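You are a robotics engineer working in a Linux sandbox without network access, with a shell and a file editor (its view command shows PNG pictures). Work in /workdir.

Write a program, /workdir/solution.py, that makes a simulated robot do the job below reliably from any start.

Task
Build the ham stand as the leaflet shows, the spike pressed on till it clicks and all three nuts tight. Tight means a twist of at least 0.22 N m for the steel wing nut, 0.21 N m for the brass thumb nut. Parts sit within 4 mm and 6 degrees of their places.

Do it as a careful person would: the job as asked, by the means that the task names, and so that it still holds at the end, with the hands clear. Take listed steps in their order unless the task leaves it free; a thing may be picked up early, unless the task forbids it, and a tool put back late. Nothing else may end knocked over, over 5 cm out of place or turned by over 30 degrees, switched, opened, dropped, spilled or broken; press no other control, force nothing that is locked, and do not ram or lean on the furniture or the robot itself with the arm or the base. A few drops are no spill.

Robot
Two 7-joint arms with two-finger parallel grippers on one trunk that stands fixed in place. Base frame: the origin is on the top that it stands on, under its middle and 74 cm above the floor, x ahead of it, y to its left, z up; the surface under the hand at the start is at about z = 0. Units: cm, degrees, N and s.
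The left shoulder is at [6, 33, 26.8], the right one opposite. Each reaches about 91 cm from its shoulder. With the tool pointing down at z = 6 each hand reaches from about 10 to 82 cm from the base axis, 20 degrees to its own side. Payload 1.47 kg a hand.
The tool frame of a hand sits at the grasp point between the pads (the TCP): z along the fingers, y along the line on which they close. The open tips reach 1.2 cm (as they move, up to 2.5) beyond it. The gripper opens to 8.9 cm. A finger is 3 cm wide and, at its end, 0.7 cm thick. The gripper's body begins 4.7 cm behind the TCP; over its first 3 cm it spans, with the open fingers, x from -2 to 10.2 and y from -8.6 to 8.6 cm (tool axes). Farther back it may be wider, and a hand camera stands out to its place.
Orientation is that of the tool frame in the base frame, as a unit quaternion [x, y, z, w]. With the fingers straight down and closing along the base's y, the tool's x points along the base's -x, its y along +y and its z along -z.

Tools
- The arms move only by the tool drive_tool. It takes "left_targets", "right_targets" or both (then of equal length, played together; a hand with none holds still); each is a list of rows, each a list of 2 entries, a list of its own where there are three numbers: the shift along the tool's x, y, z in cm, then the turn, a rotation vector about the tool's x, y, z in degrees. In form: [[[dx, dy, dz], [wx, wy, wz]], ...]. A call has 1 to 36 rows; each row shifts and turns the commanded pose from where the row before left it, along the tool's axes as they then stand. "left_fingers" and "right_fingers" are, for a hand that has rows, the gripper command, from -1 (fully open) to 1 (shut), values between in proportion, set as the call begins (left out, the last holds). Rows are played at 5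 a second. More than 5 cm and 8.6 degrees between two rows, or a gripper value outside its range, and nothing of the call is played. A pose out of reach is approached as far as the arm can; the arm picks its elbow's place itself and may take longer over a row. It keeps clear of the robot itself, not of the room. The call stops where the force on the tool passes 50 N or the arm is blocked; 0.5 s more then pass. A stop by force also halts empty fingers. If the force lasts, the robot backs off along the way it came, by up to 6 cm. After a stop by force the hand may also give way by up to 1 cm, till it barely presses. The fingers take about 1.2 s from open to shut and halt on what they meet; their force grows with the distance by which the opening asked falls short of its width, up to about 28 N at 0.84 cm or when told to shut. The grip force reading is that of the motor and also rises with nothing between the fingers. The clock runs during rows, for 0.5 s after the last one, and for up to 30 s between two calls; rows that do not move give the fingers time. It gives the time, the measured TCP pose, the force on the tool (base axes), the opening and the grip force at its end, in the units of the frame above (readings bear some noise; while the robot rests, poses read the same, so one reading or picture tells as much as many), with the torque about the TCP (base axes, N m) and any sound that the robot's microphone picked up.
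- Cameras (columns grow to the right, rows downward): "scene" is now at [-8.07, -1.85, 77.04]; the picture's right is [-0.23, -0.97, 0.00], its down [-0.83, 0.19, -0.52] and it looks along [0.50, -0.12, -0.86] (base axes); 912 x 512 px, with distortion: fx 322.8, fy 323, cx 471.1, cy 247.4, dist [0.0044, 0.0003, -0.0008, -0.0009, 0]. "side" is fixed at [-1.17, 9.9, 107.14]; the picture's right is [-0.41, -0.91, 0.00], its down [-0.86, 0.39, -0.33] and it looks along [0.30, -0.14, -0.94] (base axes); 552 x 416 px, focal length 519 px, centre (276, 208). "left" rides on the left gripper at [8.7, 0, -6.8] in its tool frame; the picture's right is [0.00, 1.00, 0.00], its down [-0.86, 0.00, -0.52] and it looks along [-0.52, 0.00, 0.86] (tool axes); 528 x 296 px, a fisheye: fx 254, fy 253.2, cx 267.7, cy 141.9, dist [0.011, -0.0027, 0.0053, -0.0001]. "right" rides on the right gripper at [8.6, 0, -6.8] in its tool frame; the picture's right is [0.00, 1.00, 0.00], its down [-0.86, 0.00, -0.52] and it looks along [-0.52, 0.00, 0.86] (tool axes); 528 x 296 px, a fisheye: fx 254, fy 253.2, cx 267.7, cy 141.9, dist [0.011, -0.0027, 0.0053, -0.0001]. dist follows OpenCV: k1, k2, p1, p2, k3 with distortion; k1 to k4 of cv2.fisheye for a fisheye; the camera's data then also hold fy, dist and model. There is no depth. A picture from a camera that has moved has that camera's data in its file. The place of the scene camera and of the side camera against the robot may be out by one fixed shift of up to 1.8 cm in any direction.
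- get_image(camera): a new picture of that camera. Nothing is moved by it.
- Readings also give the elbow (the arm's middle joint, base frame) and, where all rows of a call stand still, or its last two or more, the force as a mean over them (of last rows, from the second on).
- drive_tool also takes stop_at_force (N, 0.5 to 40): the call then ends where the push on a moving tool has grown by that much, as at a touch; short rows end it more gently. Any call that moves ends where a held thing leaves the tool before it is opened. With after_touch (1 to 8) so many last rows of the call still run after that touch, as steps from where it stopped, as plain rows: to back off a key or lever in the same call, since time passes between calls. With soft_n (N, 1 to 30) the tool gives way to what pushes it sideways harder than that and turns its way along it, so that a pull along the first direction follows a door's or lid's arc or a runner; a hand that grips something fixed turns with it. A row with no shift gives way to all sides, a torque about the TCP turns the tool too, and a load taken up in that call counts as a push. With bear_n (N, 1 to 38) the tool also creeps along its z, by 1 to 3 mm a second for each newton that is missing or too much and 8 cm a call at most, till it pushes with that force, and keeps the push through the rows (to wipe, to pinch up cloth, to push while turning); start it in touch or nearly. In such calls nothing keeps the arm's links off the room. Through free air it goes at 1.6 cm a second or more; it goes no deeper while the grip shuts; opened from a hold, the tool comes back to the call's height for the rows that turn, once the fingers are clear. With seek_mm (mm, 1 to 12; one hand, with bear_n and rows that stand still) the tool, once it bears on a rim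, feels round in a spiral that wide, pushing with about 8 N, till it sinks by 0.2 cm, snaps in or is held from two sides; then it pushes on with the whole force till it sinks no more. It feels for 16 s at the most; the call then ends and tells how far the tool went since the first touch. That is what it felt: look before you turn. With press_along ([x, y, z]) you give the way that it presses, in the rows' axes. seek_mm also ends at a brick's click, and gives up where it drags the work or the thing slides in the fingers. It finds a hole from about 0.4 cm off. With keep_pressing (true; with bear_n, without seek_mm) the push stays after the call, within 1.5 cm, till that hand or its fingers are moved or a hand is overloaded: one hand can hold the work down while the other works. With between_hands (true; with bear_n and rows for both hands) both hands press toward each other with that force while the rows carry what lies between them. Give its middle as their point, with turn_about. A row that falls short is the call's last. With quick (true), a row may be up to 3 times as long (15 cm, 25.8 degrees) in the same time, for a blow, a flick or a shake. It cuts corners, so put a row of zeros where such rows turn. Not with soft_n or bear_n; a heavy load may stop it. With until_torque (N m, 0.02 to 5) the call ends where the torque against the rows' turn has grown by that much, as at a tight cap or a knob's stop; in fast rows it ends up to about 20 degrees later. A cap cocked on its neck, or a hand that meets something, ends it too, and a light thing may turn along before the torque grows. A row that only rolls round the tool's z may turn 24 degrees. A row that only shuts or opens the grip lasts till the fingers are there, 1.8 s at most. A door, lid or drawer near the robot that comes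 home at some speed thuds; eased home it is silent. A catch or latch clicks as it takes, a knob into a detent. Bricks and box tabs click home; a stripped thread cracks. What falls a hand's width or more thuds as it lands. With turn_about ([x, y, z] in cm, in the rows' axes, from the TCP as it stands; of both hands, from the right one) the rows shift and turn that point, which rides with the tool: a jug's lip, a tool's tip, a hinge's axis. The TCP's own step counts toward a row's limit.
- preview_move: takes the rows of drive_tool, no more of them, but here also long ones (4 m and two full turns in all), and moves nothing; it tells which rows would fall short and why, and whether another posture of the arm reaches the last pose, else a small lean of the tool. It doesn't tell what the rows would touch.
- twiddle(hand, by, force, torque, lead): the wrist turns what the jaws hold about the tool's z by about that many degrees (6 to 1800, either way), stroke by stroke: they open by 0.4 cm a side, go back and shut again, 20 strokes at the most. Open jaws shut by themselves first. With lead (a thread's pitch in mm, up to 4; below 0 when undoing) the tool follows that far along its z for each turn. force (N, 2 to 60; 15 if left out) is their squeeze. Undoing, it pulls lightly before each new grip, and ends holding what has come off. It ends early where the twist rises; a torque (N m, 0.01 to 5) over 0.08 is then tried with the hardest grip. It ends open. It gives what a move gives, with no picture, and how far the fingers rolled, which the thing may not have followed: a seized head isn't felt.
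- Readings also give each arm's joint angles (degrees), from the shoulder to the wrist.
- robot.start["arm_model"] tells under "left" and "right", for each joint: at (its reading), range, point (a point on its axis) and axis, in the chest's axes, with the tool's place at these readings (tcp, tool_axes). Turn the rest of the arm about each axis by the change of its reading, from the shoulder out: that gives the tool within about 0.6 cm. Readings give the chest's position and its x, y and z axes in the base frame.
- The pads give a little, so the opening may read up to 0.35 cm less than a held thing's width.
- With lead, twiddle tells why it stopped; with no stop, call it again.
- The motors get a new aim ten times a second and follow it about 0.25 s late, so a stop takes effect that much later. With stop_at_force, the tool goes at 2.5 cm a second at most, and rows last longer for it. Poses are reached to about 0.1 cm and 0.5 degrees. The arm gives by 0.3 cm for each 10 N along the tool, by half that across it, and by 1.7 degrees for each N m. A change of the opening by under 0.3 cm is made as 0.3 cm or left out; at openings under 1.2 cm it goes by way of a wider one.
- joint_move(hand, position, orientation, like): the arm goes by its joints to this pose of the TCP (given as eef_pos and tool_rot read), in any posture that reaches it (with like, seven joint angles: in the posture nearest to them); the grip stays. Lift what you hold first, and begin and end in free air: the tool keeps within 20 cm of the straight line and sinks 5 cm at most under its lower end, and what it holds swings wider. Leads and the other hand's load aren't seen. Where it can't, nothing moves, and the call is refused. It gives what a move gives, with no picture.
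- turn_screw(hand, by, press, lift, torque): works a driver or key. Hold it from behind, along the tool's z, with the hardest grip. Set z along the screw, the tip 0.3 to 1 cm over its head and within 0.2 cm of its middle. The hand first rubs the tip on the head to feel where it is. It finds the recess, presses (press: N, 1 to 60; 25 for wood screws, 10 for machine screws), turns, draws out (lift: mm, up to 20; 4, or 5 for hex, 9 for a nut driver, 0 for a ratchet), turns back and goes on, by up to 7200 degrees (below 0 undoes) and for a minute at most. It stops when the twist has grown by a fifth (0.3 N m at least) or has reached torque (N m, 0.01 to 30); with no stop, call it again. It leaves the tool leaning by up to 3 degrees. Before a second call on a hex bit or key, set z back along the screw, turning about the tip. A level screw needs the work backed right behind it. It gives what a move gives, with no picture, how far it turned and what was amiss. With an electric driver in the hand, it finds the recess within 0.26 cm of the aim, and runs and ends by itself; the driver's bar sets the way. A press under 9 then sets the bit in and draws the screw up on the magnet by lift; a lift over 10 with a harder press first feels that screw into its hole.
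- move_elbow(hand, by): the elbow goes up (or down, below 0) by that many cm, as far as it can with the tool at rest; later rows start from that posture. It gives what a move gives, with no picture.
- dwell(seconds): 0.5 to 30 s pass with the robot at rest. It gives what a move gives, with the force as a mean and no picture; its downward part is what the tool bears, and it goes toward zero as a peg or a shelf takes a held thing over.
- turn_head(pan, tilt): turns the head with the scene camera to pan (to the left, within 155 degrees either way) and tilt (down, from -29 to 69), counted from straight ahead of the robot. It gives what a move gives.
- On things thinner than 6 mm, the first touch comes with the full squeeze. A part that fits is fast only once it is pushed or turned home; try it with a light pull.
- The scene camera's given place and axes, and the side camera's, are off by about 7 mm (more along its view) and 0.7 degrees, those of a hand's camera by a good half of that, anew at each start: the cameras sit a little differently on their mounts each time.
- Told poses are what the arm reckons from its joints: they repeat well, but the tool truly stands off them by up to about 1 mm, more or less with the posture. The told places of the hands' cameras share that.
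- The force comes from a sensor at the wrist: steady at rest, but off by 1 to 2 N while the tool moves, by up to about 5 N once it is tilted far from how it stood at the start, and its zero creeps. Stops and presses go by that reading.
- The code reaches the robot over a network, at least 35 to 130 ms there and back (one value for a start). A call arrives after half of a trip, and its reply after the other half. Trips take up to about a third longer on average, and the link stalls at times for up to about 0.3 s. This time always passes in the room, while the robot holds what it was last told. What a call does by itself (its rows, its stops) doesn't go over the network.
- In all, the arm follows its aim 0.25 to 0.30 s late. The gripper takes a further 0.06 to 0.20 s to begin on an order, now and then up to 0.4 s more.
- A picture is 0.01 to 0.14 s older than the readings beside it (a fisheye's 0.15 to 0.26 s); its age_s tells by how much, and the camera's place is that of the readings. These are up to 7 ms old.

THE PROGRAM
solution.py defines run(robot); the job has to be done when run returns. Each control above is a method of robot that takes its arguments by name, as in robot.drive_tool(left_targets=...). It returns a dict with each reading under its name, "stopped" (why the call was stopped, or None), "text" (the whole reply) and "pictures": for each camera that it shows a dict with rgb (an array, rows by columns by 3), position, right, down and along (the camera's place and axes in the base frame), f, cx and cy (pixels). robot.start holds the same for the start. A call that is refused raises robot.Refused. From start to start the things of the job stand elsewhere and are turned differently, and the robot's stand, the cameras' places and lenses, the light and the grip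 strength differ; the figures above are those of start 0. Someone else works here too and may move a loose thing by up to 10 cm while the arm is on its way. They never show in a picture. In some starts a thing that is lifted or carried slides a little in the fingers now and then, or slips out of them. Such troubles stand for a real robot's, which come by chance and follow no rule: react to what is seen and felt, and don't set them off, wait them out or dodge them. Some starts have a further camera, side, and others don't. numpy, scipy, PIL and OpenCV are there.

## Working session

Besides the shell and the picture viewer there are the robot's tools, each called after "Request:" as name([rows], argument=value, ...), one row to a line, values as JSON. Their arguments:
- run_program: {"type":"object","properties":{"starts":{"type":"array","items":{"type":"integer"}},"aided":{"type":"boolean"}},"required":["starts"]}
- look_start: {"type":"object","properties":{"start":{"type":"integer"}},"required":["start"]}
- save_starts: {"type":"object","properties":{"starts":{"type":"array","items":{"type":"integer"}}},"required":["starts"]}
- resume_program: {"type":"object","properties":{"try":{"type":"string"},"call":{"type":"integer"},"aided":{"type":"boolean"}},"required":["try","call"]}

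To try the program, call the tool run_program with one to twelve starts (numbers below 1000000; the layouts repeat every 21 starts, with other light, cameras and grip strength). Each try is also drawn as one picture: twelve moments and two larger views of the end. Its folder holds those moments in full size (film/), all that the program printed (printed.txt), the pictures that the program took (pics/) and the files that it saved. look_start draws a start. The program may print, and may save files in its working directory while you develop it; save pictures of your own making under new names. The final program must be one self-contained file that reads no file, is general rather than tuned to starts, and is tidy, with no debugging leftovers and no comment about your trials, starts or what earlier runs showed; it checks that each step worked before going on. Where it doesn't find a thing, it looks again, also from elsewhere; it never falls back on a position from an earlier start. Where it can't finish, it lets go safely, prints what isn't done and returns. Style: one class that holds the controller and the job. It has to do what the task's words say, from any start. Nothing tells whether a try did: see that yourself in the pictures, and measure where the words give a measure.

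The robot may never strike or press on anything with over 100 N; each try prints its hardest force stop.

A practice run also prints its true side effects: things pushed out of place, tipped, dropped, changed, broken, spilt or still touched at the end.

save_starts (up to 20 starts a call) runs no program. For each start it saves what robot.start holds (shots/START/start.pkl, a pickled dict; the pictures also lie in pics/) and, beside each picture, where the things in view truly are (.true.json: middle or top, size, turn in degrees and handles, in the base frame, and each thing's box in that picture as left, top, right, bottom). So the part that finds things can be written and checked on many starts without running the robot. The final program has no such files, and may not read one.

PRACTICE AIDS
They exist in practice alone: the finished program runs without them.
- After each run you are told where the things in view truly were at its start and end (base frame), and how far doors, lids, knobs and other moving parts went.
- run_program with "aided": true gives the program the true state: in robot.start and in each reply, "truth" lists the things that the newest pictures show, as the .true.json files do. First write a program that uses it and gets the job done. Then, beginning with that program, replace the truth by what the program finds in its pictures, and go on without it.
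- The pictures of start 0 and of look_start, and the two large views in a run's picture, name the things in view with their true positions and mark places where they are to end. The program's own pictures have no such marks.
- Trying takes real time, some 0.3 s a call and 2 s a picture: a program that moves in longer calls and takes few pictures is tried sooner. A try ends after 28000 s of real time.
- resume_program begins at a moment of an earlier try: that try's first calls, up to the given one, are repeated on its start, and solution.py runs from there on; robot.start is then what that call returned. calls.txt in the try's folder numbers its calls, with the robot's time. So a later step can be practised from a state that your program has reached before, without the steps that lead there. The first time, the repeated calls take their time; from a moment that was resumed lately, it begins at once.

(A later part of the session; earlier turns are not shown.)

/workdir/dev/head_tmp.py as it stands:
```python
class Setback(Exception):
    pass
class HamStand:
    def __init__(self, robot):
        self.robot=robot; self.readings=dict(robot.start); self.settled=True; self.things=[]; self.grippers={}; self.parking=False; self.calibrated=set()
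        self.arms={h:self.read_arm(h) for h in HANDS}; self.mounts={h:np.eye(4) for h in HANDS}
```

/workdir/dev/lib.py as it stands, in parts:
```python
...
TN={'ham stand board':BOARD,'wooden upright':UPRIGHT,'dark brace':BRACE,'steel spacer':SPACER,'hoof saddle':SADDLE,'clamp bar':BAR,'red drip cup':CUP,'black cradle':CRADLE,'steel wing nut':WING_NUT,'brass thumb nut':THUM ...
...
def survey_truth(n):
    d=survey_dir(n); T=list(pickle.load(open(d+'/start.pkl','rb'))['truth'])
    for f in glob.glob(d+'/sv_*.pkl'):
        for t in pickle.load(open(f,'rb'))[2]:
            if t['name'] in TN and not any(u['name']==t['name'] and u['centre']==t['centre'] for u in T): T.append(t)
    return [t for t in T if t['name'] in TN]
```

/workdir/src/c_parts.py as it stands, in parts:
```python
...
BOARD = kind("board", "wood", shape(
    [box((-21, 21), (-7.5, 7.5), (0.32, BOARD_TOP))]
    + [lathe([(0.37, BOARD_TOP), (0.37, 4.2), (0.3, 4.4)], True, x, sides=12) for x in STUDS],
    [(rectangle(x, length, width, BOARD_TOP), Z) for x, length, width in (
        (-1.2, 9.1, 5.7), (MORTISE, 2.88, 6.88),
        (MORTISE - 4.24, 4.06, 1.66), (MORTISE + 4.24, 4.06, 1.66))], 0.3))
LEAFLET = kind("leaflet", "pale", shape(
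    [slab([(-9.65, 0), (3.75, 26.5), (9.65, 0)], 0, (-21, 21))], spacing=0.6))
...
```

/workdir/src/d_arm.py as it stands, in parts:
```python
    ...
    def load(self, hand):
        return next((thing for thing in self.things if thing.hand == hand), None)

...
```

```bash
cd /workdir; cat src/d_arm.py
```

```text
    # ------------------------------------------------------------------ readings

    def call(self, control, **arguments):
        reply = getattr(self.robot, control)(**arguments)
        self.readings.update(reply)
        self.settled = control == "dwell"
        return reply

    def tool(self, hand):
        return pose(self.readings[hand + "_eef_pos"],
                    Rotation.from_quat(self.readings[hand + "_tool_rot"]).as_matrix())

    def joints(self, hand):
        return np.array(self.readings[hand + "_joint angles"], float)

    def width(self, hand):
        return self.readings[hand + "_width"]

    def force(self, hand):
        return np.array(self.readings[hand + "_ft_force"], float)

    def rest(self, seconds=0.5):
        return self.call("dwell", seconds=seconds)

    # ---------------------------------------------------------------- kinematics

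    def read_arm(self, hand):
        """The arm's joint axes, tool and collision balls with all joints at zero."""
        model = self.robot.start["arm_model"][hand]
        chain = pose(self.readings["chest position"], np.array(self.readings["chest axes"]).T)
        points, axes = [], []
        for angle, point, axis in zip(model["at"], np.array(model["point"]), model["axis"]):
            points.append(carry(chain, point[None])[0])
            axes.append(chain[:3, :3] @ unit(axis))
            chain = chain @ pose(point) @ turn(axis, -angle) @ pose(-point)
        tool = chain @ pose(model["tcp"], np.array(model["tool_axes"]).T)
        mirror = (1, 1 if hand == "right" else -1, 1)
        return Record(points=np.array(points), axes=np.array(axes), tool=tool,
                      limits=np.array(model["range"]).T, shoulder=points[0],
                      link=np.r_[ARM_BALLS[:, 0], [7] * len(HAND_BALLS)].astype(int),
                      balls=np.vstack([points[0] + ARM_BALLS[:, 1:4] * mirror,
                                       carry(tool, HAND_BALLS[:, :3])]),
                      radii=np.r_[ARM_BALLS[:, 4], HAND_BALLS[:, 3]])

    def links(self, hand, joints):
        """For each row of joint angles, how the base and the seven links are moved."""
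        arm = self.arms[hand]
        joints = np.radians(np.atleast_2d(joints))
        frames = np.tile(np.eye(4), (8, len(joints), 1, 1))
        for k, (point, axis) in enumerate(zip(arm.points, arm.axes)):
            step = frames[0].copy()
            step[:, :3, :3] = Rotation.from_rotvec(joints[:, k, None] * axis).as_matrix()
            step[:, :3, 3] = point - step[:, :3, :3] @ point
            frames[k + 1] = frames[k] @ step
        return frames

    def tool_at(self, hand, joints):
        return self.links(hand, joints)[7] @ self.arms[hand].tool

    def balls(self, hand, joints):
        arm = self.arms[hand]
        frames = self.links(hand, joints)[arm.link]
        return np.einsum("bnij,bj->nbi", frames[..., :3, :], np.c_[arm.balls, arm.link * 0 + 1])

    def solve(self, hand, goals, seeds, rounds=25):
        """Joint angles for tool poses, with each seed's third joint kept; NaN where it fails."""
        arm, free = self.arms[hand], [0, 1, 3, 4, 5, 6]
        joints = np.array(seeds, float)
        busy = np.arange(len(joints))
        for _ in range(rounds):
            frames = self.links(hand, joints[busy])
            tools = frames[7] @ arm.tool
            twist = goals[busy, :3, :3] @ tools[:, :3, :3].transpose(0, 2, 1)
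            error = np.c_[(goals[busy, :3, 3] - tools[:, :3, 3]) / 30,
                          Rotation.from_matrix(twist).as_rotvec()]
            axes = np.einsum("knij,kj->nki", frames[free][..., :3, :3], arm.axes[free])
            points = np.einsum("knij,kj->nki", frames[free][..., :3, :],
                               np.c_[arm.points[free], np.ones(6)])
            slopes = np.dstack([np.cross(axes, tools[:, None, :3, 3] - points) / 30, axes])
            step = np.linalg.solve(slopes @ slopes.transpose(0, 2, 1) + 1e-3 * np.eye(6),
                                   slopes @ error[..., None])[..., 0]
            step /= np.maximum(1, np.abs(step).max(axis=1, keepdims=True) / 0.5)
            joints[np.ix_(busy, free)] += np.degrees(step)
            busy = busy[np.linalg.norm(error, axis=1) > 1e-3]
            if not len(busy):
                break
        joints[busy] = np.nan
        middle = arm.limits.mean(axis=0)
        return (joints - middle + 180) % 360 - 180 + middle

    def seeds(self, hand, goals, swivel):
        """Elbow-up postures that point at the goals."""
        arm = self.arms[hand]
        towards = goals[:, :3, 3] - 22 * goals[:, :3, 2] - arm.shoulder
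        heading = np.degrees(np.arctan2(towards[:, 1], towards[:, 0])) * arm.axes[0, 2]
        seeds = np.tile([0, 5, swivel, 110, 0, 65, 0.0], (len(goals), 1))
        seeds[:, 0] = heading - swivel
        twist = self.tool_at(hand, seeds)[:, :3, :3].transpose(0, 2, 1) @ goals[:, :3, :3]
        roll = np.arctan2(twist[:, 1, 0] - twist[:, 0, 1], twist[:, 0, 0] + twist[:, 1, 1])
        seeds[:, 6] = np.degrees(roll) * np.sign(arm.axes[6] @ arm.tool[:3, 2])
        return seeds

    # ----------------------------------------------------------------- clearance

    def own_room(self, hand, joints):
        """Least distance of the arm from itself, the trunk and the other arm's column."""
        arm, other = self.arms[hand], self.arms[self.other(hand)]
        balls = self.balls(hand, joints)
        inner, outer = arm.link <= 2, arm.link >= 5
        gaps = (np.linalg.norm(balls[:, inner, None] - balls[:, None, outer], axis=3)
                - arm.radii[inner, None] - arm.radii[outer])
        column = other.link <= 1
        fixed = np.vstack([TRUNK_BALLS, np.c_[other.balls[column], other.radii[column]]])
        return np.minimum(gaps.min(axis=(1, 2)), self.ball_gap(balls, arm.radii, fixed))

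    @staticmethod
    def ball_gap(balls, radii, others):
        distances = np.linalg.norm(balls[:, :, None] - others[:, :3], axis=3)
        return (distances - radii[:, None] - others[:, 3]).min(axis=(1, 2))

    def arms_gap(self, hand, joints, other_joints):
        """Least distance between the two arms, with room for the other's fingers."""
        other = self.other(hand)
        others = np.vstack([np.c_[self.balls(other, other_joints)[0], self.arms[other].radii],
                            np.r_[self.tool_at(other, other_joints)[0, :3, 3], 6.0]])
        balls = np.hstack([self.balls(hand, joints), self.tool_at(hand, joints)[:, None, :3, 3]])
        return self.ball_gap(balls, np.r_[self.arms[hand].radii, 3.0], others)

    def obstacles(self, but=()):
        return [thing for thing in self.things if thing.pose is not None
                and thing.hand is None and not any(thing is skipped for skipped in but)]

    def arm_room(self, hand, joints, but=()):
        """Least distance of the arm's links from the table and the things on it."""
        arm = self.arms[hand]
        moving = (arm.link > 1) & (arm.link < 7)
        balls, radii = self.balls(hand, joints)[:, moving], arm.radii[moving]
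        gaps = balls[..., 2] - radii
        for thing in self.obstacles(but):
            local = carry(inverse(thing.pose), balls)
            near = np.linalg.norm(local - thing.shape.middle, axis=2) < thing.shape.radius + 12
            depth = np.max([depth_in(body, local[near]) for body in thing.shape.solids], axis=0)
            gaps[near] = np.minimum(gaps[near], -depth - (radii * near)[near])
        return gaps.min(axis=1)

    def room(self, model, poses, things, enough=4.0):
        """Least distance of a model, at each of its poses, from the things."""
        gaps = np.full(len(poses), float(enough))
        for thing in things:
            local = inverse(thing.pose) @ poses
            middles = carry(local, model.middle[None])[:, 0]
            near = np.flatnonzero(np.linalg.norm(middles - thing.shape.middle, axis=1)
                                  < model.radius + thing.shape.radius + enough)
            for moved, still, frames in ((model, thing.shape, local[near]),
                                         (thing.shape, model, inverse(local[near]))):
                points = carry(frames, moved.probes)
                low, high = still.corners.min(axis=0), still.corners.max(axis=0)
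                row, column = np.nonzero(((points > low - enough) & (points < high + enough))
                                         .all(axis=2))
                depth = np.max([depth_in(body, points[row, column]) for body in still.solids],
                               axis=0)
                np.minimum.at(gaps, near[row], -depth)
        return gaps

    @staticmethod
    def height(model, poses):
        """Least distance of a model, at each of its poses, from the table."""
        return carry(poses, model.corners)[..., 2].min(axis=-1)

    def postures(self, hand, courses, but=(), spare_roll=12.0):
        """For each course of tool poses, the best posture at its first pose and what it costs.

        The cost is infinite where the arm cannot follow the course.
        """
        courses = np.asarray(courses)
        low, high = self.arms[hand].limits
        spare = np.array([15, 12, 15, 8, 15, 12, spare_roll])
        best, costs = np.zeros((len(courses), 7)), np.full(len(courses), np.inf)
        for swivel in (0, 30, -30, 60, -60):
            rows = np.flatnonzero(costs > 1 + abs(swivel) / 60)
            if not len(rows):
                break
            joints = self.seeds(hand, courses[rows, 0], swivel)
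            cost = np.zeros(len(rows))
            for k in range(courses.shape[1]):
                solved = self.solve(hand, courses[rows, k], joints)
                good = ((solved > low + spare) & (solved < high - spare)).all(axis=1)
                if k:
                    good &= (np.abs(solved - joints) < 75).all(axis=1)
                first = (first if k else solved)[good]
                rows, joints, cost = rows[good], solved[good], cost[good]
                if not len(rows):
                    break
                room = np.minimum(self.own_room(hand, joints), self.arm_room(hand, joints, but))
                slack = (np.minimum(joints - low, high - joints) - spare).min(axis=1)
                cost = np.maximum(cost, np.where(room < 1.0, np.inf, np.clip(5 - room, 0, 4) * 0.7
                                                 + np.clip(25 - slack, 0, 25) / 12))
            cost += abs(swivel) / 60
            better = cost < costs[rows]
            best[rows[better]], costs[rows[better]] = first[better], cost[better]
        return best, costs

    # -------------------------------------------------------------------- motion

    @staticmethod
    def other(hand):
        return HANDS[1 - HANDS.index(hand)]

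    def load(self, hand):
        return next((thing for thing in self.things if thing.hand == hand), None)

    def hand_shape(self, width, build=gripper):
        key = round(width * 10), build
        if key not in self.grippers:
            self.grippers[key] = build(key[0] / 10)
        return self.grippers[key]

    def gaps(self, hand, postures):
        """For each posture, the distances that have to be kept on a way through free air."""
        tools, things, load = self.tool_at(hand, postures), self.obstacles(), self.load(hand)
        model = self.hand_shape(self.width(hand))
        gaps = [self.own_room(hand, postures) + 1.5, self.arm_room(hand, postures),
                self.arms_gap(hand, postures, self.joints(self.other(hand))) + 1,
                self.room(model, tools, things), self.height(model, tools)]
        if load:
            gaps += [self.room(load.shape, tools @ load.grip, things),
                     self.height(load.shape, tools @ load.grip)]
        return np.array(gaps)

    def way_is_clear(self, hand, start, end):
        """Near its ends, the way between two postures may be as tight as the ends themselves."""
        way = np.linspace(start, end, int(np.abs(end - start).max() / 2) + 3)
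        gaps = self.gaps(hand, way)
        ease = np.clip(1.3 - np.abs(way - way[[0, -1], None]).max(axis=2) / 12, 0, 1)
        allowance = np.clip(BERTH + 0.3 - gaps[:, [0, -1], None], 0, None) * ease
        return (gaps + allowance.max(axis=1)).min() > BERTH

    def raised(self, hand, joints):
        """Postures with the tool drawn back or lifted and, higher up, also made upright."""
        tool = self.tool_at(hand, joints)[0]
        lean = np.cross(tool[:3, 2], -Z)
        upright = pose(tool[:3, 3], turn(lean + 1e-9, np.degrees(np.arccos(
            np.clip(-tool[2, 2], -1, 1))))[:3, :3] @ tool[:3, :3])
        inward = unit((self.arms[hand].shoulder - tool[:3, 3]) * (1, 1, 0))
        goals = [goal for by in (5, 10, 16) for goal in (shift(z=by) @ tool, tool @ shift(z=-by))]
        goals += [pose(back * inward + Z * max(level - tool[2, 3], 0)) @ start
                  for start in (tool, upright) for level in (24, 38, 52) for back in (0, 12, -10)]
        solved = self.solve(hand, np.array(goals), np.tile(joints, (len(goals), 1)))
        low, high = self.arms[hand].limits
        good = ((solved > low + 3) & (solved < high - 3) & (np.abs(solved - joints) < 100))
        solved = np.vstack([joints, np.unique(solved[good.all(axis=1)].round(1), axis=0)])
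        gaps = self.gaps(hand, solved)
        return solved[(gaps > np.minimum(gaps[:, :1] - 0.2, BERTH)).all(axis=0)]

    def route(self, hand, goal):
        """The shortest clear chain of postures to the goal, by way of raised ones if need be."""
        start = self.joints(hand)
        high = [np.r_[joints[0] + joints[2], PARKED[1:6], joints[6]] for joints in (start, goal)]
        stops = np.vstack([self.raised(hand, start), high, self.raised(hand, goal)[::-1]])
        changes = np.abs(stops[:, None] - stops)
        costs = changes.max(axis=2) + 0.2 * changes.sum(axis=2) + 40
        cleared = set()
        for _ in range(250):
            _, before = dijkstra(costs, indices=0, return_predecessors=True)
            chain = [len(stops) - 1]
            while chain[0] > 0:
                chain.insert(0, before[chain[0]])
            if chain[0] < 0:
                break
            for leg in set(zip(chain, chain[1:])) - cleared:
                if not self.way_is_clear(hand, *stops[list(leg)]):
                    costs[leg] = costs[leg[::-1]] = np.inf
                    break
                cleared.add(leg)
            else:
                return stops[chain[1:]]
        return None

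    def travel(self, hand, goal):
        """Takes the arm to a posture by its joints, the other arm giving way."""
        self.make_way(hand, goal)
        route = self.route(hand, goal)
        if route is None:
            raise Setback(f"no clear way for the {hand} arm")
        for end in route:
            start = self.joints(hand)
            change = np.abs(end - start)
            if change.max() < 0.5:
                continue
            legs = int(max(change[:6].max() / 70, change[6] / 170)) + 1
            for joints in np.linspace(start, end, legs + 1)[1:]:
                tool = self.tool_at(hand, joints)[0]
                try:
                    reply = self.call("joint_move", hand=hand, position=tool[:3, 3].tolist(),
                                      orientation=Rotation.from_matrix(tool[:3, :3]).as_quat()
                                      .tolist(), like=joints.tolist())
                except self.robot.Refused as refusal:
                    raise Setback(f"the {hand} arm cannot go there: {refusal}")
                if reply["stopped"]:
                    raise Setback(f"the {hand} arm was stopped: {reply['stopped']}")

    def make_way(self, hand, goal):
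        """Parks the other arm, turned away, if it stands near the way to this posture."""
        other = self.other(hand)
        way = np.linspace(self.joints(hand), goal, 12)
        now = self.joints(other)
        if self.parking or self.arms_gap(hand, way, now).min() > 9:
            return
        parks = [np.r_[heading, PARKED[1:6], np.clip(now[6], -90, 90)]
                 for heading in (-70, -40, -100, -10)]
        park = max(parks, key=lambda joints: min(self.arms_gap(hand, way, joints).min(), 12))
        self.parking = True
        try:
            self.travel(other, park)
        finally:
            self.parking = False

    def move(self, hand, goal, step=3.0, **options):
        """Drives the tool straight to a pose; tells whether the call was stopped."""
        start = self.tool(hand)
        distance, angle = gap_between(start, goal)
        count = int(max(distance / step, angle / 8)) + 1
        spin = turn_between(start, goal) / count
        rows, axes = [], start[:3, :3]
        for _ in range(count):
            rows.append([(axes.T @ (goal[:3, 3] - start[:3, 3]) / count).tolist(), spin.tolist()])
            axes = axes @ Rotation.from_rotvec(spin, degrees=True).as_matrix()
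        for first in range(0, count, 36):
            reply = self.call("drive_tool", **{hand + "_targets": rows[first:first + 36]},
                              **options)
            if reply["stopped"]:
                return True
        return False

    def set_opening(self, hand, width):
        command = float(np.clip(1 - 2 * width / OPEN, -1, 1))
        self.call("drive_tool", **{hand + "_targets": [STILL], hand + "_fingers": command})
```

```bash
cd /workdir; cat src/e_vision.py; cat dev/off.py dev/lib.py dev/t2.py dev/par.sh
```

```text
    # -------------------------------------------------------------------- seeing

    def look(self, hand):
        """Takes a picture with this hand's camera, and notes where the robot then stands."""
        if not self.settled:
            self.rest()
        lens = self.robot.get_image(camera=hand)["pictures"][hand]
        axes = Rotation.from_matrix(np.c_[lens["right"], lens["down"], lens["along"]]).as_matrix()
        screens, balls = [], [TRUNK_BALLS]
        for side in HANDS:
            arm, load = self.arms[side], self.load(side)
            grip = self.hand_shape(self.width(side), fingers if side == hand else gripper)
            screens += [(None, grip, self.tool(side))]
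            screens += [(load, load.shape, self.tool(side) @ load.grip)] if load else []
            shown = arm.link < (6 if side == hand else 8)
            balls.append(np.c_[self.balls(side, self.joints(side))[0], arm.radii + 1][shown])
        return Record(hand=hand, tool=self.tool(hand), told=pose(lens["position"], axes), lens=lens,
                      image=lens["rgb"].astype(np.float32), maps=material_maps(lens["rgb"]),
                      screens=screens, balls=np.vstack(balls), shades=[])

    def eye(self, view):
        return view.told @ self.mounts[view.hand]

    def project(self, view, points):
        eye = self.eye(view)
        return pixels(view.lens, (points - eye[:3, 3]) @ eye[:3, :3])

    def behind_robot(self, view, points, but=None, margin=0.15):
        eye = self.eye(view)[:3, 3]
        rays, centres = points - eye, view.balls[:, :3] - eye
        lengths, along = (rays ** 2).sum(axis=1, keepdims=True), rays @ centres.T
        nearest = np.clip(along / lengths, 0, 1)
        hidden = (nearest ** 2 * lengths - 2 * nearest * along + (centres ** 2).sum(axis=1)
                  < view.balls[:, 3] ** 2).any(axis=1)
        for owner, model, at in view.screens:
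            if owner is None or owner is not but:
                hidden |= self.behind(view, model, at, points, margin)
        return hidden

    def behind(self, view, model, at, points, margin):
        local = carry(inverse(at), np.vstack([self.eye(view)[:3, 3], points]))
        return shadowed(model, local[0], local[1:], margin)

    def in_sight(self, view, points, but=None):
        """Which points the picture shows, given the robot and all things but this one."""
        places = self.project(view, points) - (view.lens["cx"], view.lens["cy"])
        seen = (np.abs(places) < np.array(view.image.shape[1::-1]) / 2 - 14).all(axis=1)
        seen &= np.linalg.norm(places, axis=1) < 1.05 * view.lens["f"]
        seen &= ~self.behind_robot(view, points, but)
        for thing in self.obstacles([but]):
            seen &= ~self.behind(view, thing.shape, thing.pose, points, 0.06)
        return seen

    def open_edges(self, view, thing, at):
        """The points on a thing's edges that a picture would show, were the thing there."""
        model = thing.shape
        eye = carry(inverse(at), self.eye(view)[None, :3, 3])[0]
        facing = (model.normals * unit(eye - model.points)[:, None]).sum(axis=2)
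        chosen = np.flatnonzero((facing.max(axis=1) > 0.02)
                                & (model.sharp | (facing.min(axis=1) < 0.02)))
        chosen = chosen[~shadowed(model, eye, model.points[chosen], -0.02)]
        return chosen[self.in_sight(view, carry(at, model.points[chosen]), thing)]

    def edge_misses(self, view, thing, at, chosen, window):
        """Per edge point: its place, pixels missed, their change per cm moved, and clearness."""
        points = carry(at, thing.shape.points[chosen])
        places = self.project(view, points)
        slopes = (self.project(view, points[:, None] + 0.01 * np.eye(3)) - places[:, None]) / 0.01
        along = unit(np.einsum("ni,nij->nj", thing.shape.tangents[chosen] @ at[:3, :3].T, slopes))
        across = along[:, ::-1] * (-1, 1)
        misses, clearness = nearest_edges(view.image, places, across, window)
        return points, misses, np.einsum("nij,nj->ni", slopes, across), clearness

    def fit(self, thing, at, views, spread, windows=(4, 3, 2, 2, 1.5), axes=np.eye(3), mount=False):
        """Moves a thing's model until its edges lie on those in the pictures.

        Spread is how far, along and about the axes, it may well be off. With mount, the camera's
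        seat on the hand is fitted too. Gives the pose and the share of the edges that were found.
        """
        hand = views[0].hand
        spread = np.r_[spread[:3], np.radians(spread[3:]), MOUNT_SPREAD if mount else [1e-6] * 6,
                       np.repeat([0.025 if mount or view.hand in self.calibrated else 0.6
                                  for view in views], 3)]
        total, found = np.zeros(len(spread)), 0.0
        for window in windows:
            pivot = carry(at, thing.shape.middle[None])[0]
            rows, misses, clearness = [], [], []
            for k, view in enumerate(views):
                chosen = self.open_edges(view, thing, at)
                if not len(chosen):
                    continue
                jitter, eye = slice(12 + 3 * k, 15 + 3 * k), self.eye(view)
                points, missed, slopes, clear = self.edge_misses(
                    view, thing, pose(total[jitter]) @ at, chosen, window)
                row = np.zeros((len(chosen), len(spread)))
                row[:, :12] = np.c_[slopes @ axes, np.cross(points - pivot, slopes) @ axes,
                                    -slopes @ eye[:3, :3],
                                    -np.cross(points - eye[:3, 3], slopes) @ eye[:3, :3]]
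                row[:, jitter] = slopes
                rows.append(row), misses.append(missed), clearness.append(clear)
            if not rows:
                return at, 0.0
            rows, misses, clearness = map(np.concatenate, (rows, misses, clearness))
            step = np.zeros(len(spread))
            for k in range(8):
                left = misses - rows @ step
                weights = clearness / (1 + (left / (window * max(0.2, 0.8 - 0.2 * k))) ** 2) / 0.4
                step = np.linalg.solve((rows.T * weights) @ rows + np.diag(spread ** -2),
                                       (rows.T * weights) @ misses - total / spread ** 2)
            total += step
            at = nudged(pose(pivot), np.r_[axes @ step[:3], axes @ step[3:6]]) @ pose(-pivot) @ at
            self.mounts[hand] = self.mounts[hand] @ nudged(np.eye(4), step[6:12] * mount)
            found = np.mean(np.minimum(2 * clearness, 1) * (np.abs(misses - rows @ step) < 0.8))
        return at, found

    def outline(self, view, kind, at):
        """Points that have to show a part's colour, and points just beside it that must not."""
        model = kind.shape
        eye = carry(inverse(at), self.eye(view)[None, :3, 3])[0]
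        rays = unit(model.skin - eye)
        slant = (rays * model.facing).sum(axis=1)
        shown = (slant < -0.15) & ~shadowed(model, eye, model.skin, -0.03)
        if kind.colour == "steel":  # it is bright only where it mirrors what is above the table
            shown &= (rays - 2 * slant[:, None] * model.facing) @ at[2, :3] > 0.15
        margin = max(0.3, 2.5 * np.linalg.norm(eye - model.middle) / view.lens["f"])
        some = slice(None, None, len(model.points) // 150 + 1)
        aside = margin * unit(np.cross(model.points[some] - eye, model.tangents[some]))
        beside = np.vstack([model.points[some] + aside, model.points[some] - aside])
        beside = beside[~shadowed(model, eye, 3 * beside - 2 * eye, 0.6 * margin)]
        return carry(at, model.skin[shown]), carry(at, beside)

    def likeness(self, thing, at, view):
        """How well a picture shows the thing at this pose, and what share of it could be seen."""
        inside, beside = self.outline(view, thing.kind, at)
        seen = self.in_sight(view, inside, thing)
        if not seen.any():
            return 0.0, 0.0
        on, off = (sample(view.maps[thing.kind.colour], self.project(view, points)[None])[0]
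                   for points in (inside, beside))
        return on[seen].mean() - (off * self.in_sight(view, beside, thing)).mean(), seen.mean()

    def ground(self, view):
        """Points at table height behind every third pixel."""
        height, width = view.image.shape[:2]
        eye = self.eye(view)
        rays = sight_lines(view.lens, np.dstack(np.meshgrid(np.arange(1, width, 3),
                                                            np.arange(1, height, 3))))
        rays = rays @ eye[:3, :3].T
        return eye[:3, 3] + rays * eye[2, 3] / np.maximum(-rays[..., 2:], 0.1)

    def unexplained(self, view, but=None):
        """A mask of the table's pixels that neither the robot nor a known thing covers."""
        ground = self.ground(view)
        points = ground.reshape(-1, 3)
        if not view.shades:
            view.shades.append((None, self.behind_robot(view, points, margin=0.4)))
        covered = view.shades[0][1] | (self.inland(points) < 1.5)
        for thing in self.obstacles([but]):
            shade = next((shade for at, shade in view.shades if at is thing.pose), None)
            if shade is None:
                shade = self.behind(view, thing.shape, thing.pose, points, 0.3)
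                view.shades.append((thing.pose, shade))
            covered |= shade
        return cv2.resize(1 - covered.reshape(ground.shape[:2]).astype(np.float32),
                          view.image.shape[1::-1])

    def likely_spots(self, kind, rest, layers, area):
        """The places in an area (corner, corner) where the pictures agree on a part's colour."""
        step = np.clip(kind.shape.radius / 5, 0.4, 2)
        skin = carry(rest, kind.shape.skin)[kind.shape.facing @ rest[2, :3] > -0.3]
        height = skin[:, 2].max() if kind.colour == "steel" else skin[:, 2].mean()
        grid = np.dstack(np.broadcast_arrays(
            *np.meshgrid(*[np.arange(low, high, step) for low, high in zip(*area)]), height))
        sums = sum(sample(layer, self.project(view, grid)) for view, layer in layers)
        heat = cv2.GaussianBlur(sums[..., 0] / (sums[..., 1] + 0.7) * (self.inland(grid) > 1),
                                (0, 0), kind.shape.radius / step / 3)
        peaks = (heat == cv2.dilate(heat, np.ones((9, 9)))) & (heat > 0.04)
        return grid[peaks][np.argsort(-heat[peaks])[:8]] * (1, 1, 0)

    def best_poses(self, kind, rest, layers, spot):
        """Tries a part's outline at places and turns round a spot; gives two scores and poses."""
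        def scores(centre, yaws, reach):
            offsets = np.array([(x, y, 0) for x in range(-3, 4) for y in range(-3, 4)]) * reach / 3
            sums = np.zeros((len(yaws), len(offsets), 2))
            for row, yaw in zip(sums, yaws):
                for view, layer in layers:
                    inside, beside = self.outline(view, kind, pose(centre) @ turn(Z, yaw) @ rest)
                    if len(inside):
                        on, off = (sample(layer, self.project(view, points + offsets[:, None]))
                                   .mean(axis=1) for points in (inside, beside))
                        row += on - off * (1, 0)
            table = sums[..., 0] / (sums[..., 1] + 0.25)
            return sorted(zip(table.max(axis=1), yaws, centre + offsets[table.argmax(axis=1)]),
                          key=lambda trial: -trial[0])

        full = 360 / len(kind.symmetries) if rest[2, 2] ** 2 > 0.99 else 360
        reach = max(kind.shape.radius / 2, 1.2)
        coarse = scores(spot, np.arange(0, full, 15.0), reach)
        turned = [trial for trial in coarse if 60 < (trial[1] - coarse[0][1]) % full < full - 60]
        found = []
        for score, yaw, centre in coarse[:1] + turned[:1]:
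            for k in range(1, 4) if score > 0.12 else ():
                score, yaw, centre = scores(centre, yaw + np.array([-15, 0, 15]) / 2 ** k,
                                            reach / 2.5 ** k)[0]
            found.append((score, pose(centre) @ turn(Z, yaw) @ rest))
        return found

    def sightings(self, thing, views, rests, area=TABLE_AREA):
        """What the pictures show that could be this thing, resting: merits and poses, best first."""
        kind, found = thing.kind, []
        layers = [(view, np.dstack([view.maps[kind.colour] * mask, mask]))
                  for view in views for mask in [self.unexplained(view, thing)]]
        for rest in rests:
            for spot in self.likely_spots(kind, rest, layers, area):
                middle = spot + carry(rest, kind.shape.middle[None])[0]
                around = middle + circle(kind.shape.radius / 2, 0, sides=8)
                best = sorted(layers, key=lambda pair: -sample(
                    pair[1], self.project(pair[0], around)[None])[..., 1].mean()
                    / np.linalg.norm(self.eye(pair[0])[:3, 3] - middle))[:4]
                for score, at in self.best_poses(kind, rest, best, spot):
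                    if score > 0.2:
                        at, edges = self.fit(thing, at, [view for view, _ in best], RESTING,
                                             (7, 5, 3, 2) if kind.shape.radius > 15 else (3, 2, 2))
                        found.append((np.sqrt(score * edges), at))
        return sorted(found, key=lambda sighting: -sighting[0])

    def find_table(self, views):
        """The table's top as the smallest rectangle round the blue that the pictures show."""
        self.table, points = Record(pose=np.eye(4), half=np.array([150, 150])), []
        for view in views:
            ground = self.ground(view)
            blue = cv2.erode(view.maps["table"], np.ones((7, 7)))[1::3, 1::3] > 0.7
            near = np.linalg.norm(ground - self.eye(view)[:3, 3], axis=2) < 85
            points.append(ground[blue & near & (self.unexplained(view)[1::3, 1::3] > 0.9)])
        middle, size, angle = cv2.minAreaRect(np.vstack(points)[:, :2].astype(np.float32))
        self.table = Record(pose=shift(*middle) @ turn(Z, angle), half=np.array(size) / 2)

    def inland(self, points):
        """How far points lie from the table's edge."""
        local = carry(inverse(self.table.pose), points)[..., :2]
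        return (self.table.half - np.abs(local)).min(axis=-1).astype(np.float32)
# offline harness: the class on recorded pictures
import sys,pickle,glob,time,os
def source(extra=()):
    return ''.join(open('/workdir/'+f).read() for f in ['src/a_geom.py','src/b_robot.py','src/c_parts.py','src/c2_pictures.py','dev/head_tmp.py','src/d_arm.py','src/e_vision.py',*extra])
exec(source())
exec(open('/workdir/dev/lib.py').read().split('\n',2)[2])
class Fake:
    def get_image(s,camera): return {'pictures':{camera:s.p}}
def offline(d):
    r=Fake(); r.start=pickle.load(open(d+'/start.pkl','rb')); return HamStand(r)
def replay(j,f):
    p,rd,_=pickle.load(open(f,'rb')); j.robot.p=p; j.readings.update(rd); j.settled=True
    return j.look('left' if np.linalg.norm(np.array(rd['left_eef_pos'])-p['position'])<np.linalg.norm(np.array(rd['right_eef_pos'])-p['position']) else 'right')
def new(kind,at=None): return Record(kind=kind,shape=kind.shape,pose=at,hand=None,grip=None)
def err(kind,A,B):
    m=kind.shape.middle[None]; a=min(gap_between(A,B@s)[1] for s in kind.symmetries)
    if kind is SPIKE: a=np.degrees(np.arccos(np.clip(A[:3,2]@B[:3,2],-1,1)))
    return np.linalg.norm(carry(A,m)-carry(B,m)),a
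import sys,pickle,glob,time
for f in ('a_geom','b_robot','c_parts'): exec(open(f'/workdir/src/{f}.py').read())
np.set_printoptions(precision=2, suppress=True, linewidth=170)
TN={'ham stand board':BOARD,'wooden upright':UPRIGHT,'dark brace':BRACE,'steel spacer':SPACER,'hoof saddle':SADDLE,'clamp bar':BAR,'red drip cup':CUP,'black cradle':CRADLE,'steel wing nut':WING_NUT,'brass thumb nut':THUMB_NUT,'blunt spike':SPIKE,'leaflet':LEAFLET}
def truepose(t):
    k=TN[t['name']]; y=t['yaw']+(-90 if k is WING_NUT else 18 if k is THUMB_NUT else 0)
    return shift(*t['centre'][:2])@turn(Z,y+(180 if k in(SPIKE,WING_NUT) else 0))@k.rests[0]@(shift(z=.32) if k is BOARD else np.eye(4))
def survey_dir(n): return glob.glob(f'/workdir/runs/00[678]_start{n}')[0]
def survey_truth(n):
    d=survey_dir(n); T=list(pickle.load(open(d+'/start.pkl','rb'))['truth'])
    for f in glob.glob(d+'/sv_*.pkl'):
        for t in pickle.load(open(f,'rb'))[2]:
            if t['name'] in TN and not any(u['name']==t['name'] and u['centre']==t['centre'] for u in T): T.append(t)
    return [t for t in T if t['name'] in TN]
from off import *
cv2.setNumThreads(1)
REST=(2,2,.05,.2,.2,20)
def run(n):
    d=survey_dir(n); j=offline(d); tr=survey_truth(n); t0=time.time()
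    V=[replay(j,f) for f in sorted(glob.glob(d+'/sv_*.pkl'))]
    j.find_table(V); out=[]
    for group in ([BOARD],[LEAFLET],[UPRIGHT],[CUP],[THUMB_NUT],[CRADLE],[SADDLE,BRACE,BRACE],[BAR],[WING_NUT,WING_NUT,SPIKE,SPACER,SPACER]):
        S=[(s,k,T) for k in {id(k):k for k in group}.values() for s,T in j.sightings(new(k),V,k.rests[:1])]
        S.sort(key=lambda x:-x[0]); todo=list(group); taken=[]
        for s,k,T in S:
            m=carry(T,k.shape.middle[None])[0]
            if not any(k is u for u in todo) or any(np.linalg.norm(m-o)<2.2 for o in taken): continue
            todo.pop([u is k for u in todo].index(True)); taken.append(m); th=new(k,T); j.things.append(th)
            if k is BOARD:
                for h in HANDS:
                    th.pose,f=j.fit(th,th.pose,[v for v in V if v.hand==h],(.7,.7,.01,.05,.05,2),(8,6,4,3,2,2),mount=True)
                j.calibrated=set(HANDS)
                for v in V: v.shades=[]
            e=min(err(k,th.pose,truepose(t)) for t in tr if TN[t['name']] is k)
            rival=max([s2 for s2,k2,T2 in S if k2 is k and min(err(k,T2,truepose(t))[0] for t in tr if TN[t['name']] is k)>2.5],default=0)
            out.append(f"{k.name[:3]} {s*100:.0f}/{rival*100:.0f}"+(f" !!{e[0]:.1f},{e[1]:.0f}" if e[0]>.8 or (e[1]>14 and k not in(SPACER,THUMB_NUT)) else ''))
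        out+=['MISSING '+k.name for k in todo]
    print(n,f'{time.time()-t0:.0f}s',j.table.half.round(),' '.join(out),flush=True)
for n in sys.argv[1:]: run(int(n))
export OMP_NUM_THREADS=1 OPENBLAS_NUM_THREADS=1; cd /workdir/dev
(python3 $1 0 1 2 3 4 5 6 7 8 9 10 > ../tmp/a.txt 2>&1 & python3 $1 11 12 13 14 15 16 17 18 19 20 > ../tmp/b.txt 2>&1; wait); cat ../tmp/a.txt ../tmp/b.txt
```

View /workdir/start0/pics/000_scene.png

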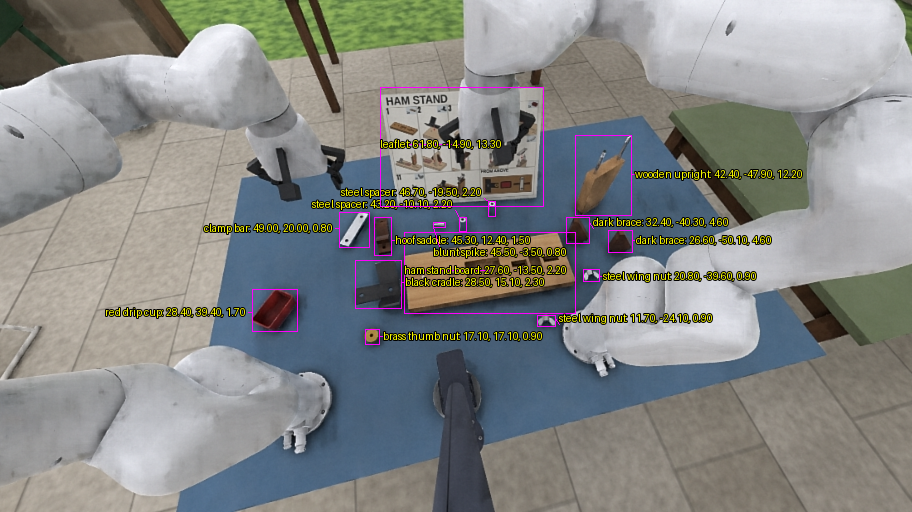

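```bash
cd /workdir; cat dev/e4.py dev/e6.py dev/pk.py; ls runs; ls tmp | head -50; python3 -c "
import pickle
s=pickle.load(open('runs/006_start0/start.pkl','rb'))
for t in s['truth']: print(t)
"
```

```text
    def snap(self,cam,name):
        if not self.settled: self.rest()
        r=self.robot.get_image(camera=cam); p=r['pictures'][cam]
        pickle.dump((p,{k:v for k,v in self.readings.items() if k!='pictures'},r.get('truth')),open(name+'.pkl','wb'))
    def goto(self,hand,T,name=None):
        q,c=self.postures(hand,[[T]])
        if not np.isfinite(c[0]): print('unreachable',name); return False
        try: self.travel(hand,q[0])
        except Setback as e: print(name,e); return False
        pass
        if name: self.snap(hand,name)
        return True
import pickle
np.set_printoptions(precision=3, suppress=True, linewidth=160)
def eyepose(eye,heading,tilt):
    """camera side towards heading; tilt = how far the view leans outwards from straight down"""
    R=turn(Z,heading+180)@turn(Y,EYE_TILT+tilt)@DOWN
    return pose(eye)@R@pose(-EYE)
def run(robot):
    j=HamStand(robot)
    pickle.dump({k:v for k,v in robot.start.items() if k!='pictures'},open('start.pkl','wb'))
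    for h in HANDS:
        T=j.tool(h); j.move(h,shift(z=max(0,40-T[2,3]))@T)
    for h in HANDS:
        s=1 if h=='left' else -1; b=j.arms[h].shoulder*(1,1,0)
        for k,(az,r,tilt) in enumerate([(-62,34,-12),(-22,58,0),(0,34,-12),(22,58,0),(62,34,-12)]):
            d=turn(Z,az*s)[:3,0]
            j.goto(h,eyepose(b+d*r+Z*46,az*s,tilt),f'sv_{h}{k}')

    def snap(self,cam,name):
        if not self.settled: self.rest()
        r=self.robot.get_image(camera=cam); p=r['pictures'][cam]
        pickle.dump((p,{k:v for k,v in self.readings.items() if k!='pictures'},r.get('truth')),open(name+'.pkl','wb'))
import pickle
np.set_printoptions(precision=3, suppress=True, linewidth=160)
def eyepose(target,heading,lean,d):
    eye=np.array(target)+d*(np.sin(np.radians(lean))*turn(Z,heading)[:3,0]+np.cos(np.radians(lean))*Z)
    return pose(eye)@turn(Z,heading+180)@turn(Y,EYE_TILT-lean)@DOWN@pose(-EYE)
def run(robot):
    j=HamStand(robot)
    tr=robot.start['truth']
    pickle.dump({k:v for k,v in robot.start.items() if k!='pictures'},open('start.pkl','wb'))
    for t in tr:
        s=np.array(t['size'])/2
        j.things.append(Record(name=t['name'],pose=pose(t['centre'])@turn(Z,t['yaw']),shape=shape([box((-s[0],s[0]),(-s[1],s[1]),(-s[2],s[2]))],spacing=0.6),hand=None,t=t))
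    for h in HANDS:
        T=j.tool(h); j.move(h,shift(z=max(0,36-T[2,3]))@T)
    seen=set()
    def views(h,name,L):
        n=0
        for tg,hd,lean,d in L:
            T=eyepose(tg,hd,lean,d); m=j.hand_shape(OPEN)
            if j.room(m,T[None],j.obstacles())[0]<1.2 or j.height(m,T[None])[0]<1.2: continue
            q,c=j.postures(h,[[T]])
            if not np.isfinite(c[0]): continue
            try: j.travel(h,q[0])
            except Setback as e: print(name,e); continue
            j.rest(0.7); j.snap(h,f'{name}_{h[0]}{n:02d}'); n+=1
        print(name,h,n,'of',len(L),j.readings['time'])
    B=j.things[0]
    def touch(h,p,name):
        best=None
        Ts=[pose(p+Z*(2.5+2))@turn(Z,a)@DOWN for a in range(0,360,30)]
        q,c=j.postures(h,[[T] for T in Ts]); c+=np.abs(q[:,6])/200
        c[j.room(j.hand_shape(1),np.array(Ts),j.obstacles([B]))<1]=np.inf
        k=c.argmin()
        if not np.isfinite(c[k]): print('no',name); return
        j.travel(h,q[k]); j.set_opening(h,0); j.move(h,shift(z=-1.3)@Ts[k]); j.rest(); f0=j.force(h)
        r=j.call('drive_tool',**{h+'_targets':[[[0,0,.08],[0,0,0]]]*25},stop_at_force=2.0)
        o=[]
        for i in range(5):
            j.rest(); o.append((round(j.tool(h)[2,3]-fingertip(j.width(h)),3),round((j.force(h)-f0)[2],1)))
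            j.call('drive_tool',**{h+'_targets':[[[0,0,.07 if i<2 else -.1],[0,0,0]]]})
        print(name,h,r['stopped'],j.width(h),[(float(a),float(b)) for a,b in o])
        j.move(h,shift(z=8)@j.tool(h)); 
    for h in HANDS:
        s=1 if h=='left' else -1
        touch(h,carry(B.pose,np.array([[4*(-s)+2,4,.9]]))[0],'board')
        touch(h,carry(B.pose,np.array([[-14*s,12,-2.2]]))[0]*(1,1,0),'table')
        j.move(h,shift(z=6)@j.tool(h))
        for w in (0,1,2,3,4,5,6,7,8,9):
            j.set_opening(h,w); j.rest(.6); j.snap(h,f'fing_{h[0]}{w}')
        views(h,'board',[(B.pose[:3,3]+(0,0,.8),a,l,d) for a,l,d in [(0,10,32),(60,31,28),(120,10,26),(180,31,30),(-120,10,32),(-60,31,26),(-90,60,30),(90,60,30)]])
    for i,nm,h in ((4,'brace','right'),(10,'nutw','right'),(12,'nut','left'),(5,'spacer','left')):
        t=j.things[i].t; c=np.array(t['centre']); y=t['yaw']; print(t['name'])
        d=17 if nm=='brace' else 13.5
        views(h,nm,[(c,y+a,l,d) for a in (0,90,180,270) for l in (38,68)]+[(c,y+a,3,d+2) for a in (0,90)])
import sys,pickle,cv2,numpy as np,os
def show(files,out,cols,sc,crop=None):
    ims=[]
    for f in files:
        im=pickle.load(open(f,'rb'))[0]['rgb'][::-1,::-1,::-1]
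        if crop: im=im[crop[0]:crop[1],crop[2]:crop[3]]
        im=cv2.resize(np.ascontiguousarray(im),None,fx=sc,fy=sc,interpolation=cv2.INTER_CUBIC)
        cv2.putText(im,os.path.basename(f)[:-4],(5,20),0,0.6,(0,255,255),2); ims.append(im)
    while len(ims)%cols: ims.append(np.zeros_like(ims[0]))
    cv2.imwrite(out,np.vstack([np.hstack(ims[i:i+cols]) for i in range(0,len(ims),cols)]))
if __name__=='__main__':
    c=sys.argv[4]; show(sys.argv[5:],sys.argv[1],int(sys.argv[2]),float(sys.argv[3]),None if c=='-' else eval(c))
003_start0
004_start0
005_start0
006_start0
006_start8
007_start1
007_start10
007_start11
007_start2
007_start3
007_start4
007_start5
007_start6
007_start7
007_start9
008_start12
008_start13
008_start14
008_start15
008_start16
008_start17
008_start18
008_start19
008_start20
009_start0
009_start4
010_start7
011_start7
a.png
a.txt
b.png
b.txt
c.png
cal0.pkl
cal1.pkl
cal7.pkl
left.png
m.png
m0.jpg
m12.jpg
m18.jpg
m2.png
m6.jpg
right.png
{'name': 'ham stand board', 'centre': [27.6, -13.5, 2.2], 'size': [42.0, 15.0, 4.4], 'yaw': -93.0, 'tilt': 0, 'foot_top_z': [0.0, 4.4]}
{'name': 'wooden upright', 'centre': [42.4, -47.9, 12.2], 'size': [2.8, 11.2, 24.3], 'yaw': 22.0, 'tilt': 0, 'foot_top_z': [0.0, 24.3]}
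{'name': 'dark brace', 'centre': [32.4, -40.3, 4.6], 'size': [5.6, 1.6, 9.1], 'yaw': -115.0, 'tilt': 0, 'foot_top_z': [0.0, 9.1]}
{'name': 'steel spacer', 'centre': [43.2, -10.1, 2.2], 'size': [1.8, 1.8, 4.4], 'yaw': -20.0, 'tilt': 0, 'foot_top_z': [0.0, 4.4]}
{'name': 'dark brace', 'centre': [26.6, -50.1, 4.6], 'size': [5.6, 1.6, 9.1], 'yaw': -101.0, 'tilt': 0, 'foot_top_z': [0.0, 9.1]}
{'name': 'steel spacer', 'centre': [46.7, -19.5, 2.2], 'size': [1.8, 1.8, 4.4], 'yaw': -93.0, 'tilt': 0, 'foot_top_z': [0.0, 4.4]}
{'name': 'hoof saddle', 'centre': [45.3, 12.4, 1.5], 'size': [3.4, 11.6, 3.0], 'yaw': -90.0, 'tilt': 0, 'foot_top_z': [0.0, 3.0]}
{'name': 'clamp bar', 'centre': [49.0, 20.0, 0.8], 'size': [2.8, 11.6, 1.5], 'yaw': 59.0, 'tilt': 0, 'foot_top_z': [0.0, 1.5]}
{'name': 'red drip cup', 'centre': [28.4, 39.4, 1.7], 'size': [8.9, 5.5, 3.4], 'yaw': 144.0, 'tilt': 0, 'foot_top_z': [0.0, 3.4]}
{'name': 'black cradle', 'centre': [28.5, 15.1, 2.3], 'size': [11.3, 12.4, 4.6], 'yaw': 90.0, 'tilt': 0, 'foot_top_z': [0.0, 4.6]}
{'name': 'steel wing nut', 'centre': [20.8, -39.6, 0.9], 'size': [4.2, 1.7, 2.4], 'yaw': -94.0, 'tilt': 90, 'foot_top_z': [0.0, 1.7]}
{'name': 'steel wing nut', 'centre': [11.7, -24.1, 0.9], 'size': [4.2, 1.7, 2.4], 'yaw': -103.0, 'tilt': 90, 'foot_top_z': [0.0, 1.7]}
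{'name': 'brass thumb nut', 'centre': [17.1, 17.1, 0.9], 'size': [3.2, 3.2, 1.8], 'yaw': -95.0, 'tilt': 0, 'foot_top_z': [0.0, 1.8]}
{'name': 'blunt spike', 'centre': [45.5, -3.5, 0.8], 'size': [1.6, 1.6, 3.2], 'yaw': 79.0, 'tilt': 90, 'foot_top_z': [0.0, 1.6]}
{'name': 'leaflet', 'centre': [61.8, -14.9, 13.3], 'size': [42.0, 19.3, 26.5], 'yaw': -98.0, 'tilt': 0, 'foot_top_z': [0.0, 26.5]}
```

```bash
cd /workdir; python3 -c "
import pickle
s=pickle.load(open('runs/006_start0/start.pkl','rb'))
print(s.keys()); print(s['arm_model']['right']['range']); print(s['text'][:1500])
"; head -20 runs/011_start7/calls.txt; cat runs/011_start7/printed.txt | head -30; cd dev; python3 -c "
from off import *
for n in range(21):
    tr=survey_truth(n)
    print(n,' '.join(f\"{TN[t['name']].name[:3]}({t['centre'][0]:.0f},{t['centre'][1]:.0f}\"+(f\",{t['yaw']:.0f})\" if TN[t['name']] in (BOARD,LEAFLET) else ')') for t in tr) if 0 else [(t['centre'][:2],t['yaw']) for t in tr if t['name'] in('ham stand board','leaflet')], len(tr))
"
```

```text
dict_keys(['stopped', 'text', 'time', 'left_eef_pos', 'left_tool_rot', 'left_ft_force', 'left_wrist_torque', 'left_width', 'left_grip_force', 'left_joint angles', 'left_elbow', 'right_eef_pos', 'right_tool_rot', 'right_ft_force', 'right_wrist_torque', 'right_width', 'right_grip_force', 'right_joint angles', 'right_elbow', 'chest position', 'chest axes', 'head pan, tilt', 'truth', 'arm_model'])
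[[-175.0, 175.0], [-116.0, 118.0], [-175.0, 175.0], [-3.0, 181.0], [-175.0, 175.0], [-95.0, 178.0], [-175.0, 175.0]]
time: 0.0
left_eef_pos: [41.5, 20.56, 27.55]
left_tool_rot: [0.0, 1.0, 0.0, -0.001]
left_ft_force: [0.0, 0.0, 0.0]
left_wrist_torque: [0.0, 0.0, 0.0]
left_width: 8.89
left_grip_force: 0.1
left_joint angles: [37.9, -20.5, -16.2, 128.7, -5.9, 71.2, -155.4]
left_elbow: [2.49, 37.5, 56.0]
right_eef_pos: [36.53, -14.12, 32.96]
right_tool_rot: [0.001, 1.0, 0.0, 0.0]
right_ft_force: [0.0, 0.0, 0.0]
right_wrist_torque: [0.0, 0.0, 0.0]
right_width: 8.89
right_grip_force: 0.1
right_joint angles: [61.1, -25.8, -23.2, 122.8, -10.0, 81.3, -138.4]
right_elbow: [3.71, -41.4, 55.29]
chest position: [0.01, 0.0, 26.78]
chest axes: [[1.0, -0.0002, 0.0], [0.0002, 1.0, 0.0], [0.0, 0.0, 1.0]]
head pan, tilt: [-13.1, 58.9]
1 1.1 s drive_tool
2 2.3 s drive_tool
3 4.9 s joint_move
4 7.4 s joint_move
5 10.1 s joint_move
6 12.5 s joint_move
7 13.7 s joint_move
8 15.7 s drive_tool
9 16.5 s drive_tool
10 17.6 s dwell
11 20.5 s drive_tool
12 21.6 s dwell
13 22.4 s drive_tool
14 23.4 s dwell
15 24.2 s drive_tool
16 25.3 s dwell
17 26.1 s drive_tool
18 27.2 s dwell
19 28.0 s drive_tool
20 29.0 s dwell
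board left stopped in row 12 (left hand): the force on the tool changed by as much as was asked; the commanded pose now lies on the row's line, as far along as the tool got 0.0 [(3.124, 0.6), (3.124, 2.8), (3.124, 2.8), (3.124, 2.9), (3.254, 0.2)]
table left stopped in row 11 (left hand): the force on the tool changed by as much as was asked; the commanded pose now lies on the row's line, as far along as the tool got 0.0 [(0.034, 0.4), (0.034, 3.0), (0.034, 3.0), (0.034, 0.2), (0.124, 0.0)]
board left 7 of 8 106.9
board right stopped in row 12 (right hand): the force on the tool changed by as much as was asked; the commanded pose now lies on the row's line, as far along as the tool got 0.0 [(3.164, 0.1), (3.164, 2.6), (3.164, 2.8), (3.164, 2.7), (3.254, -0.1)]
no table
board right 7 of 8 190.0
dark brace
brace right 3 of 10 208.2
steel wing nut
nutw right 2 of 10 229.9
brass thumb nut
nut left 2 of 10 242.2
steel spacer
spacer the left arm cannot go there: it found no way there; nothing moved
spacer the right arm cannot go there: it found no way there; nothing moved
spacer the left arm cannot go there: it found no way there; nothing moved
spacer left 1 of 10 281.8
0 [([27.6, -13.5], -93.0), ([61.8, -14.9], -98.0)] 15
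1 [([21.9, 6.4], -93.0), ([59.8, 14.2], -92.0)] 15
2 [([25.9, -24.9], -91.0), ([64.5, -23.0], -96.0)] 15
3 [([21.3, 0.9], -84.0), ([55.6, 3.4], -95.0)] 15
4 [([26.0, 1.4], -90.0), ([63.4, -3.1], -88.0)] 15
5 [([26.6, -10.2], -90.0), ([55.3, -15.1], -93.0)] 15
6 [([22.5, -14.0], -87.0), ([64.1, -16.2], -92.0)] 15
7 [([27.2, 0.0], -90.0), ([63.1, 7.9], -87.0)] 15
8 [([35.9, 34.3], 151.0), ([64.9, 2.2], -140.0)] 15
9 [([25.7, -13.7], -88.0), ([61.7, -6.4], -78.0)] 15
10 [([18.5, 2.5], -79.0), ([58.1, -6.7], -97.0)] 15
11 [([28.6, 6.0], -91.0), ([60.0, -3.4], -89.0)] 15
12 [([22.0, -4.2], -76.0), ([63.5, -12.1], -84.0)] 15
13 [([28.2, -26.1], -91.0), ([64.0, -30.6], -83.0)] 15
14 [([29.3, -25.0], -91.0), ([61.6, -18.6], -90.0)] 15
15 [([27.2, -10.0], -90.0), ([59.2, -11.3], -91.0)] 15
16 [([27.7, 25.7], -90.0), ([59.9, 23.9], -101.0)] 15
17 [([38.2, 36.8], 125.0), ([54.0, -5.1], -142.0)] 15
18 [([27.2, -25.0], -90.0), ([62.5, -24.7], -86.0)] 15
19 [([23.5, -10.3], -89.0), ([60.6, -6.5], -97.0)] 15
20 [([27.8, 24.3], -90.0), ([61.6, 22.2], -95.0)] 15
```

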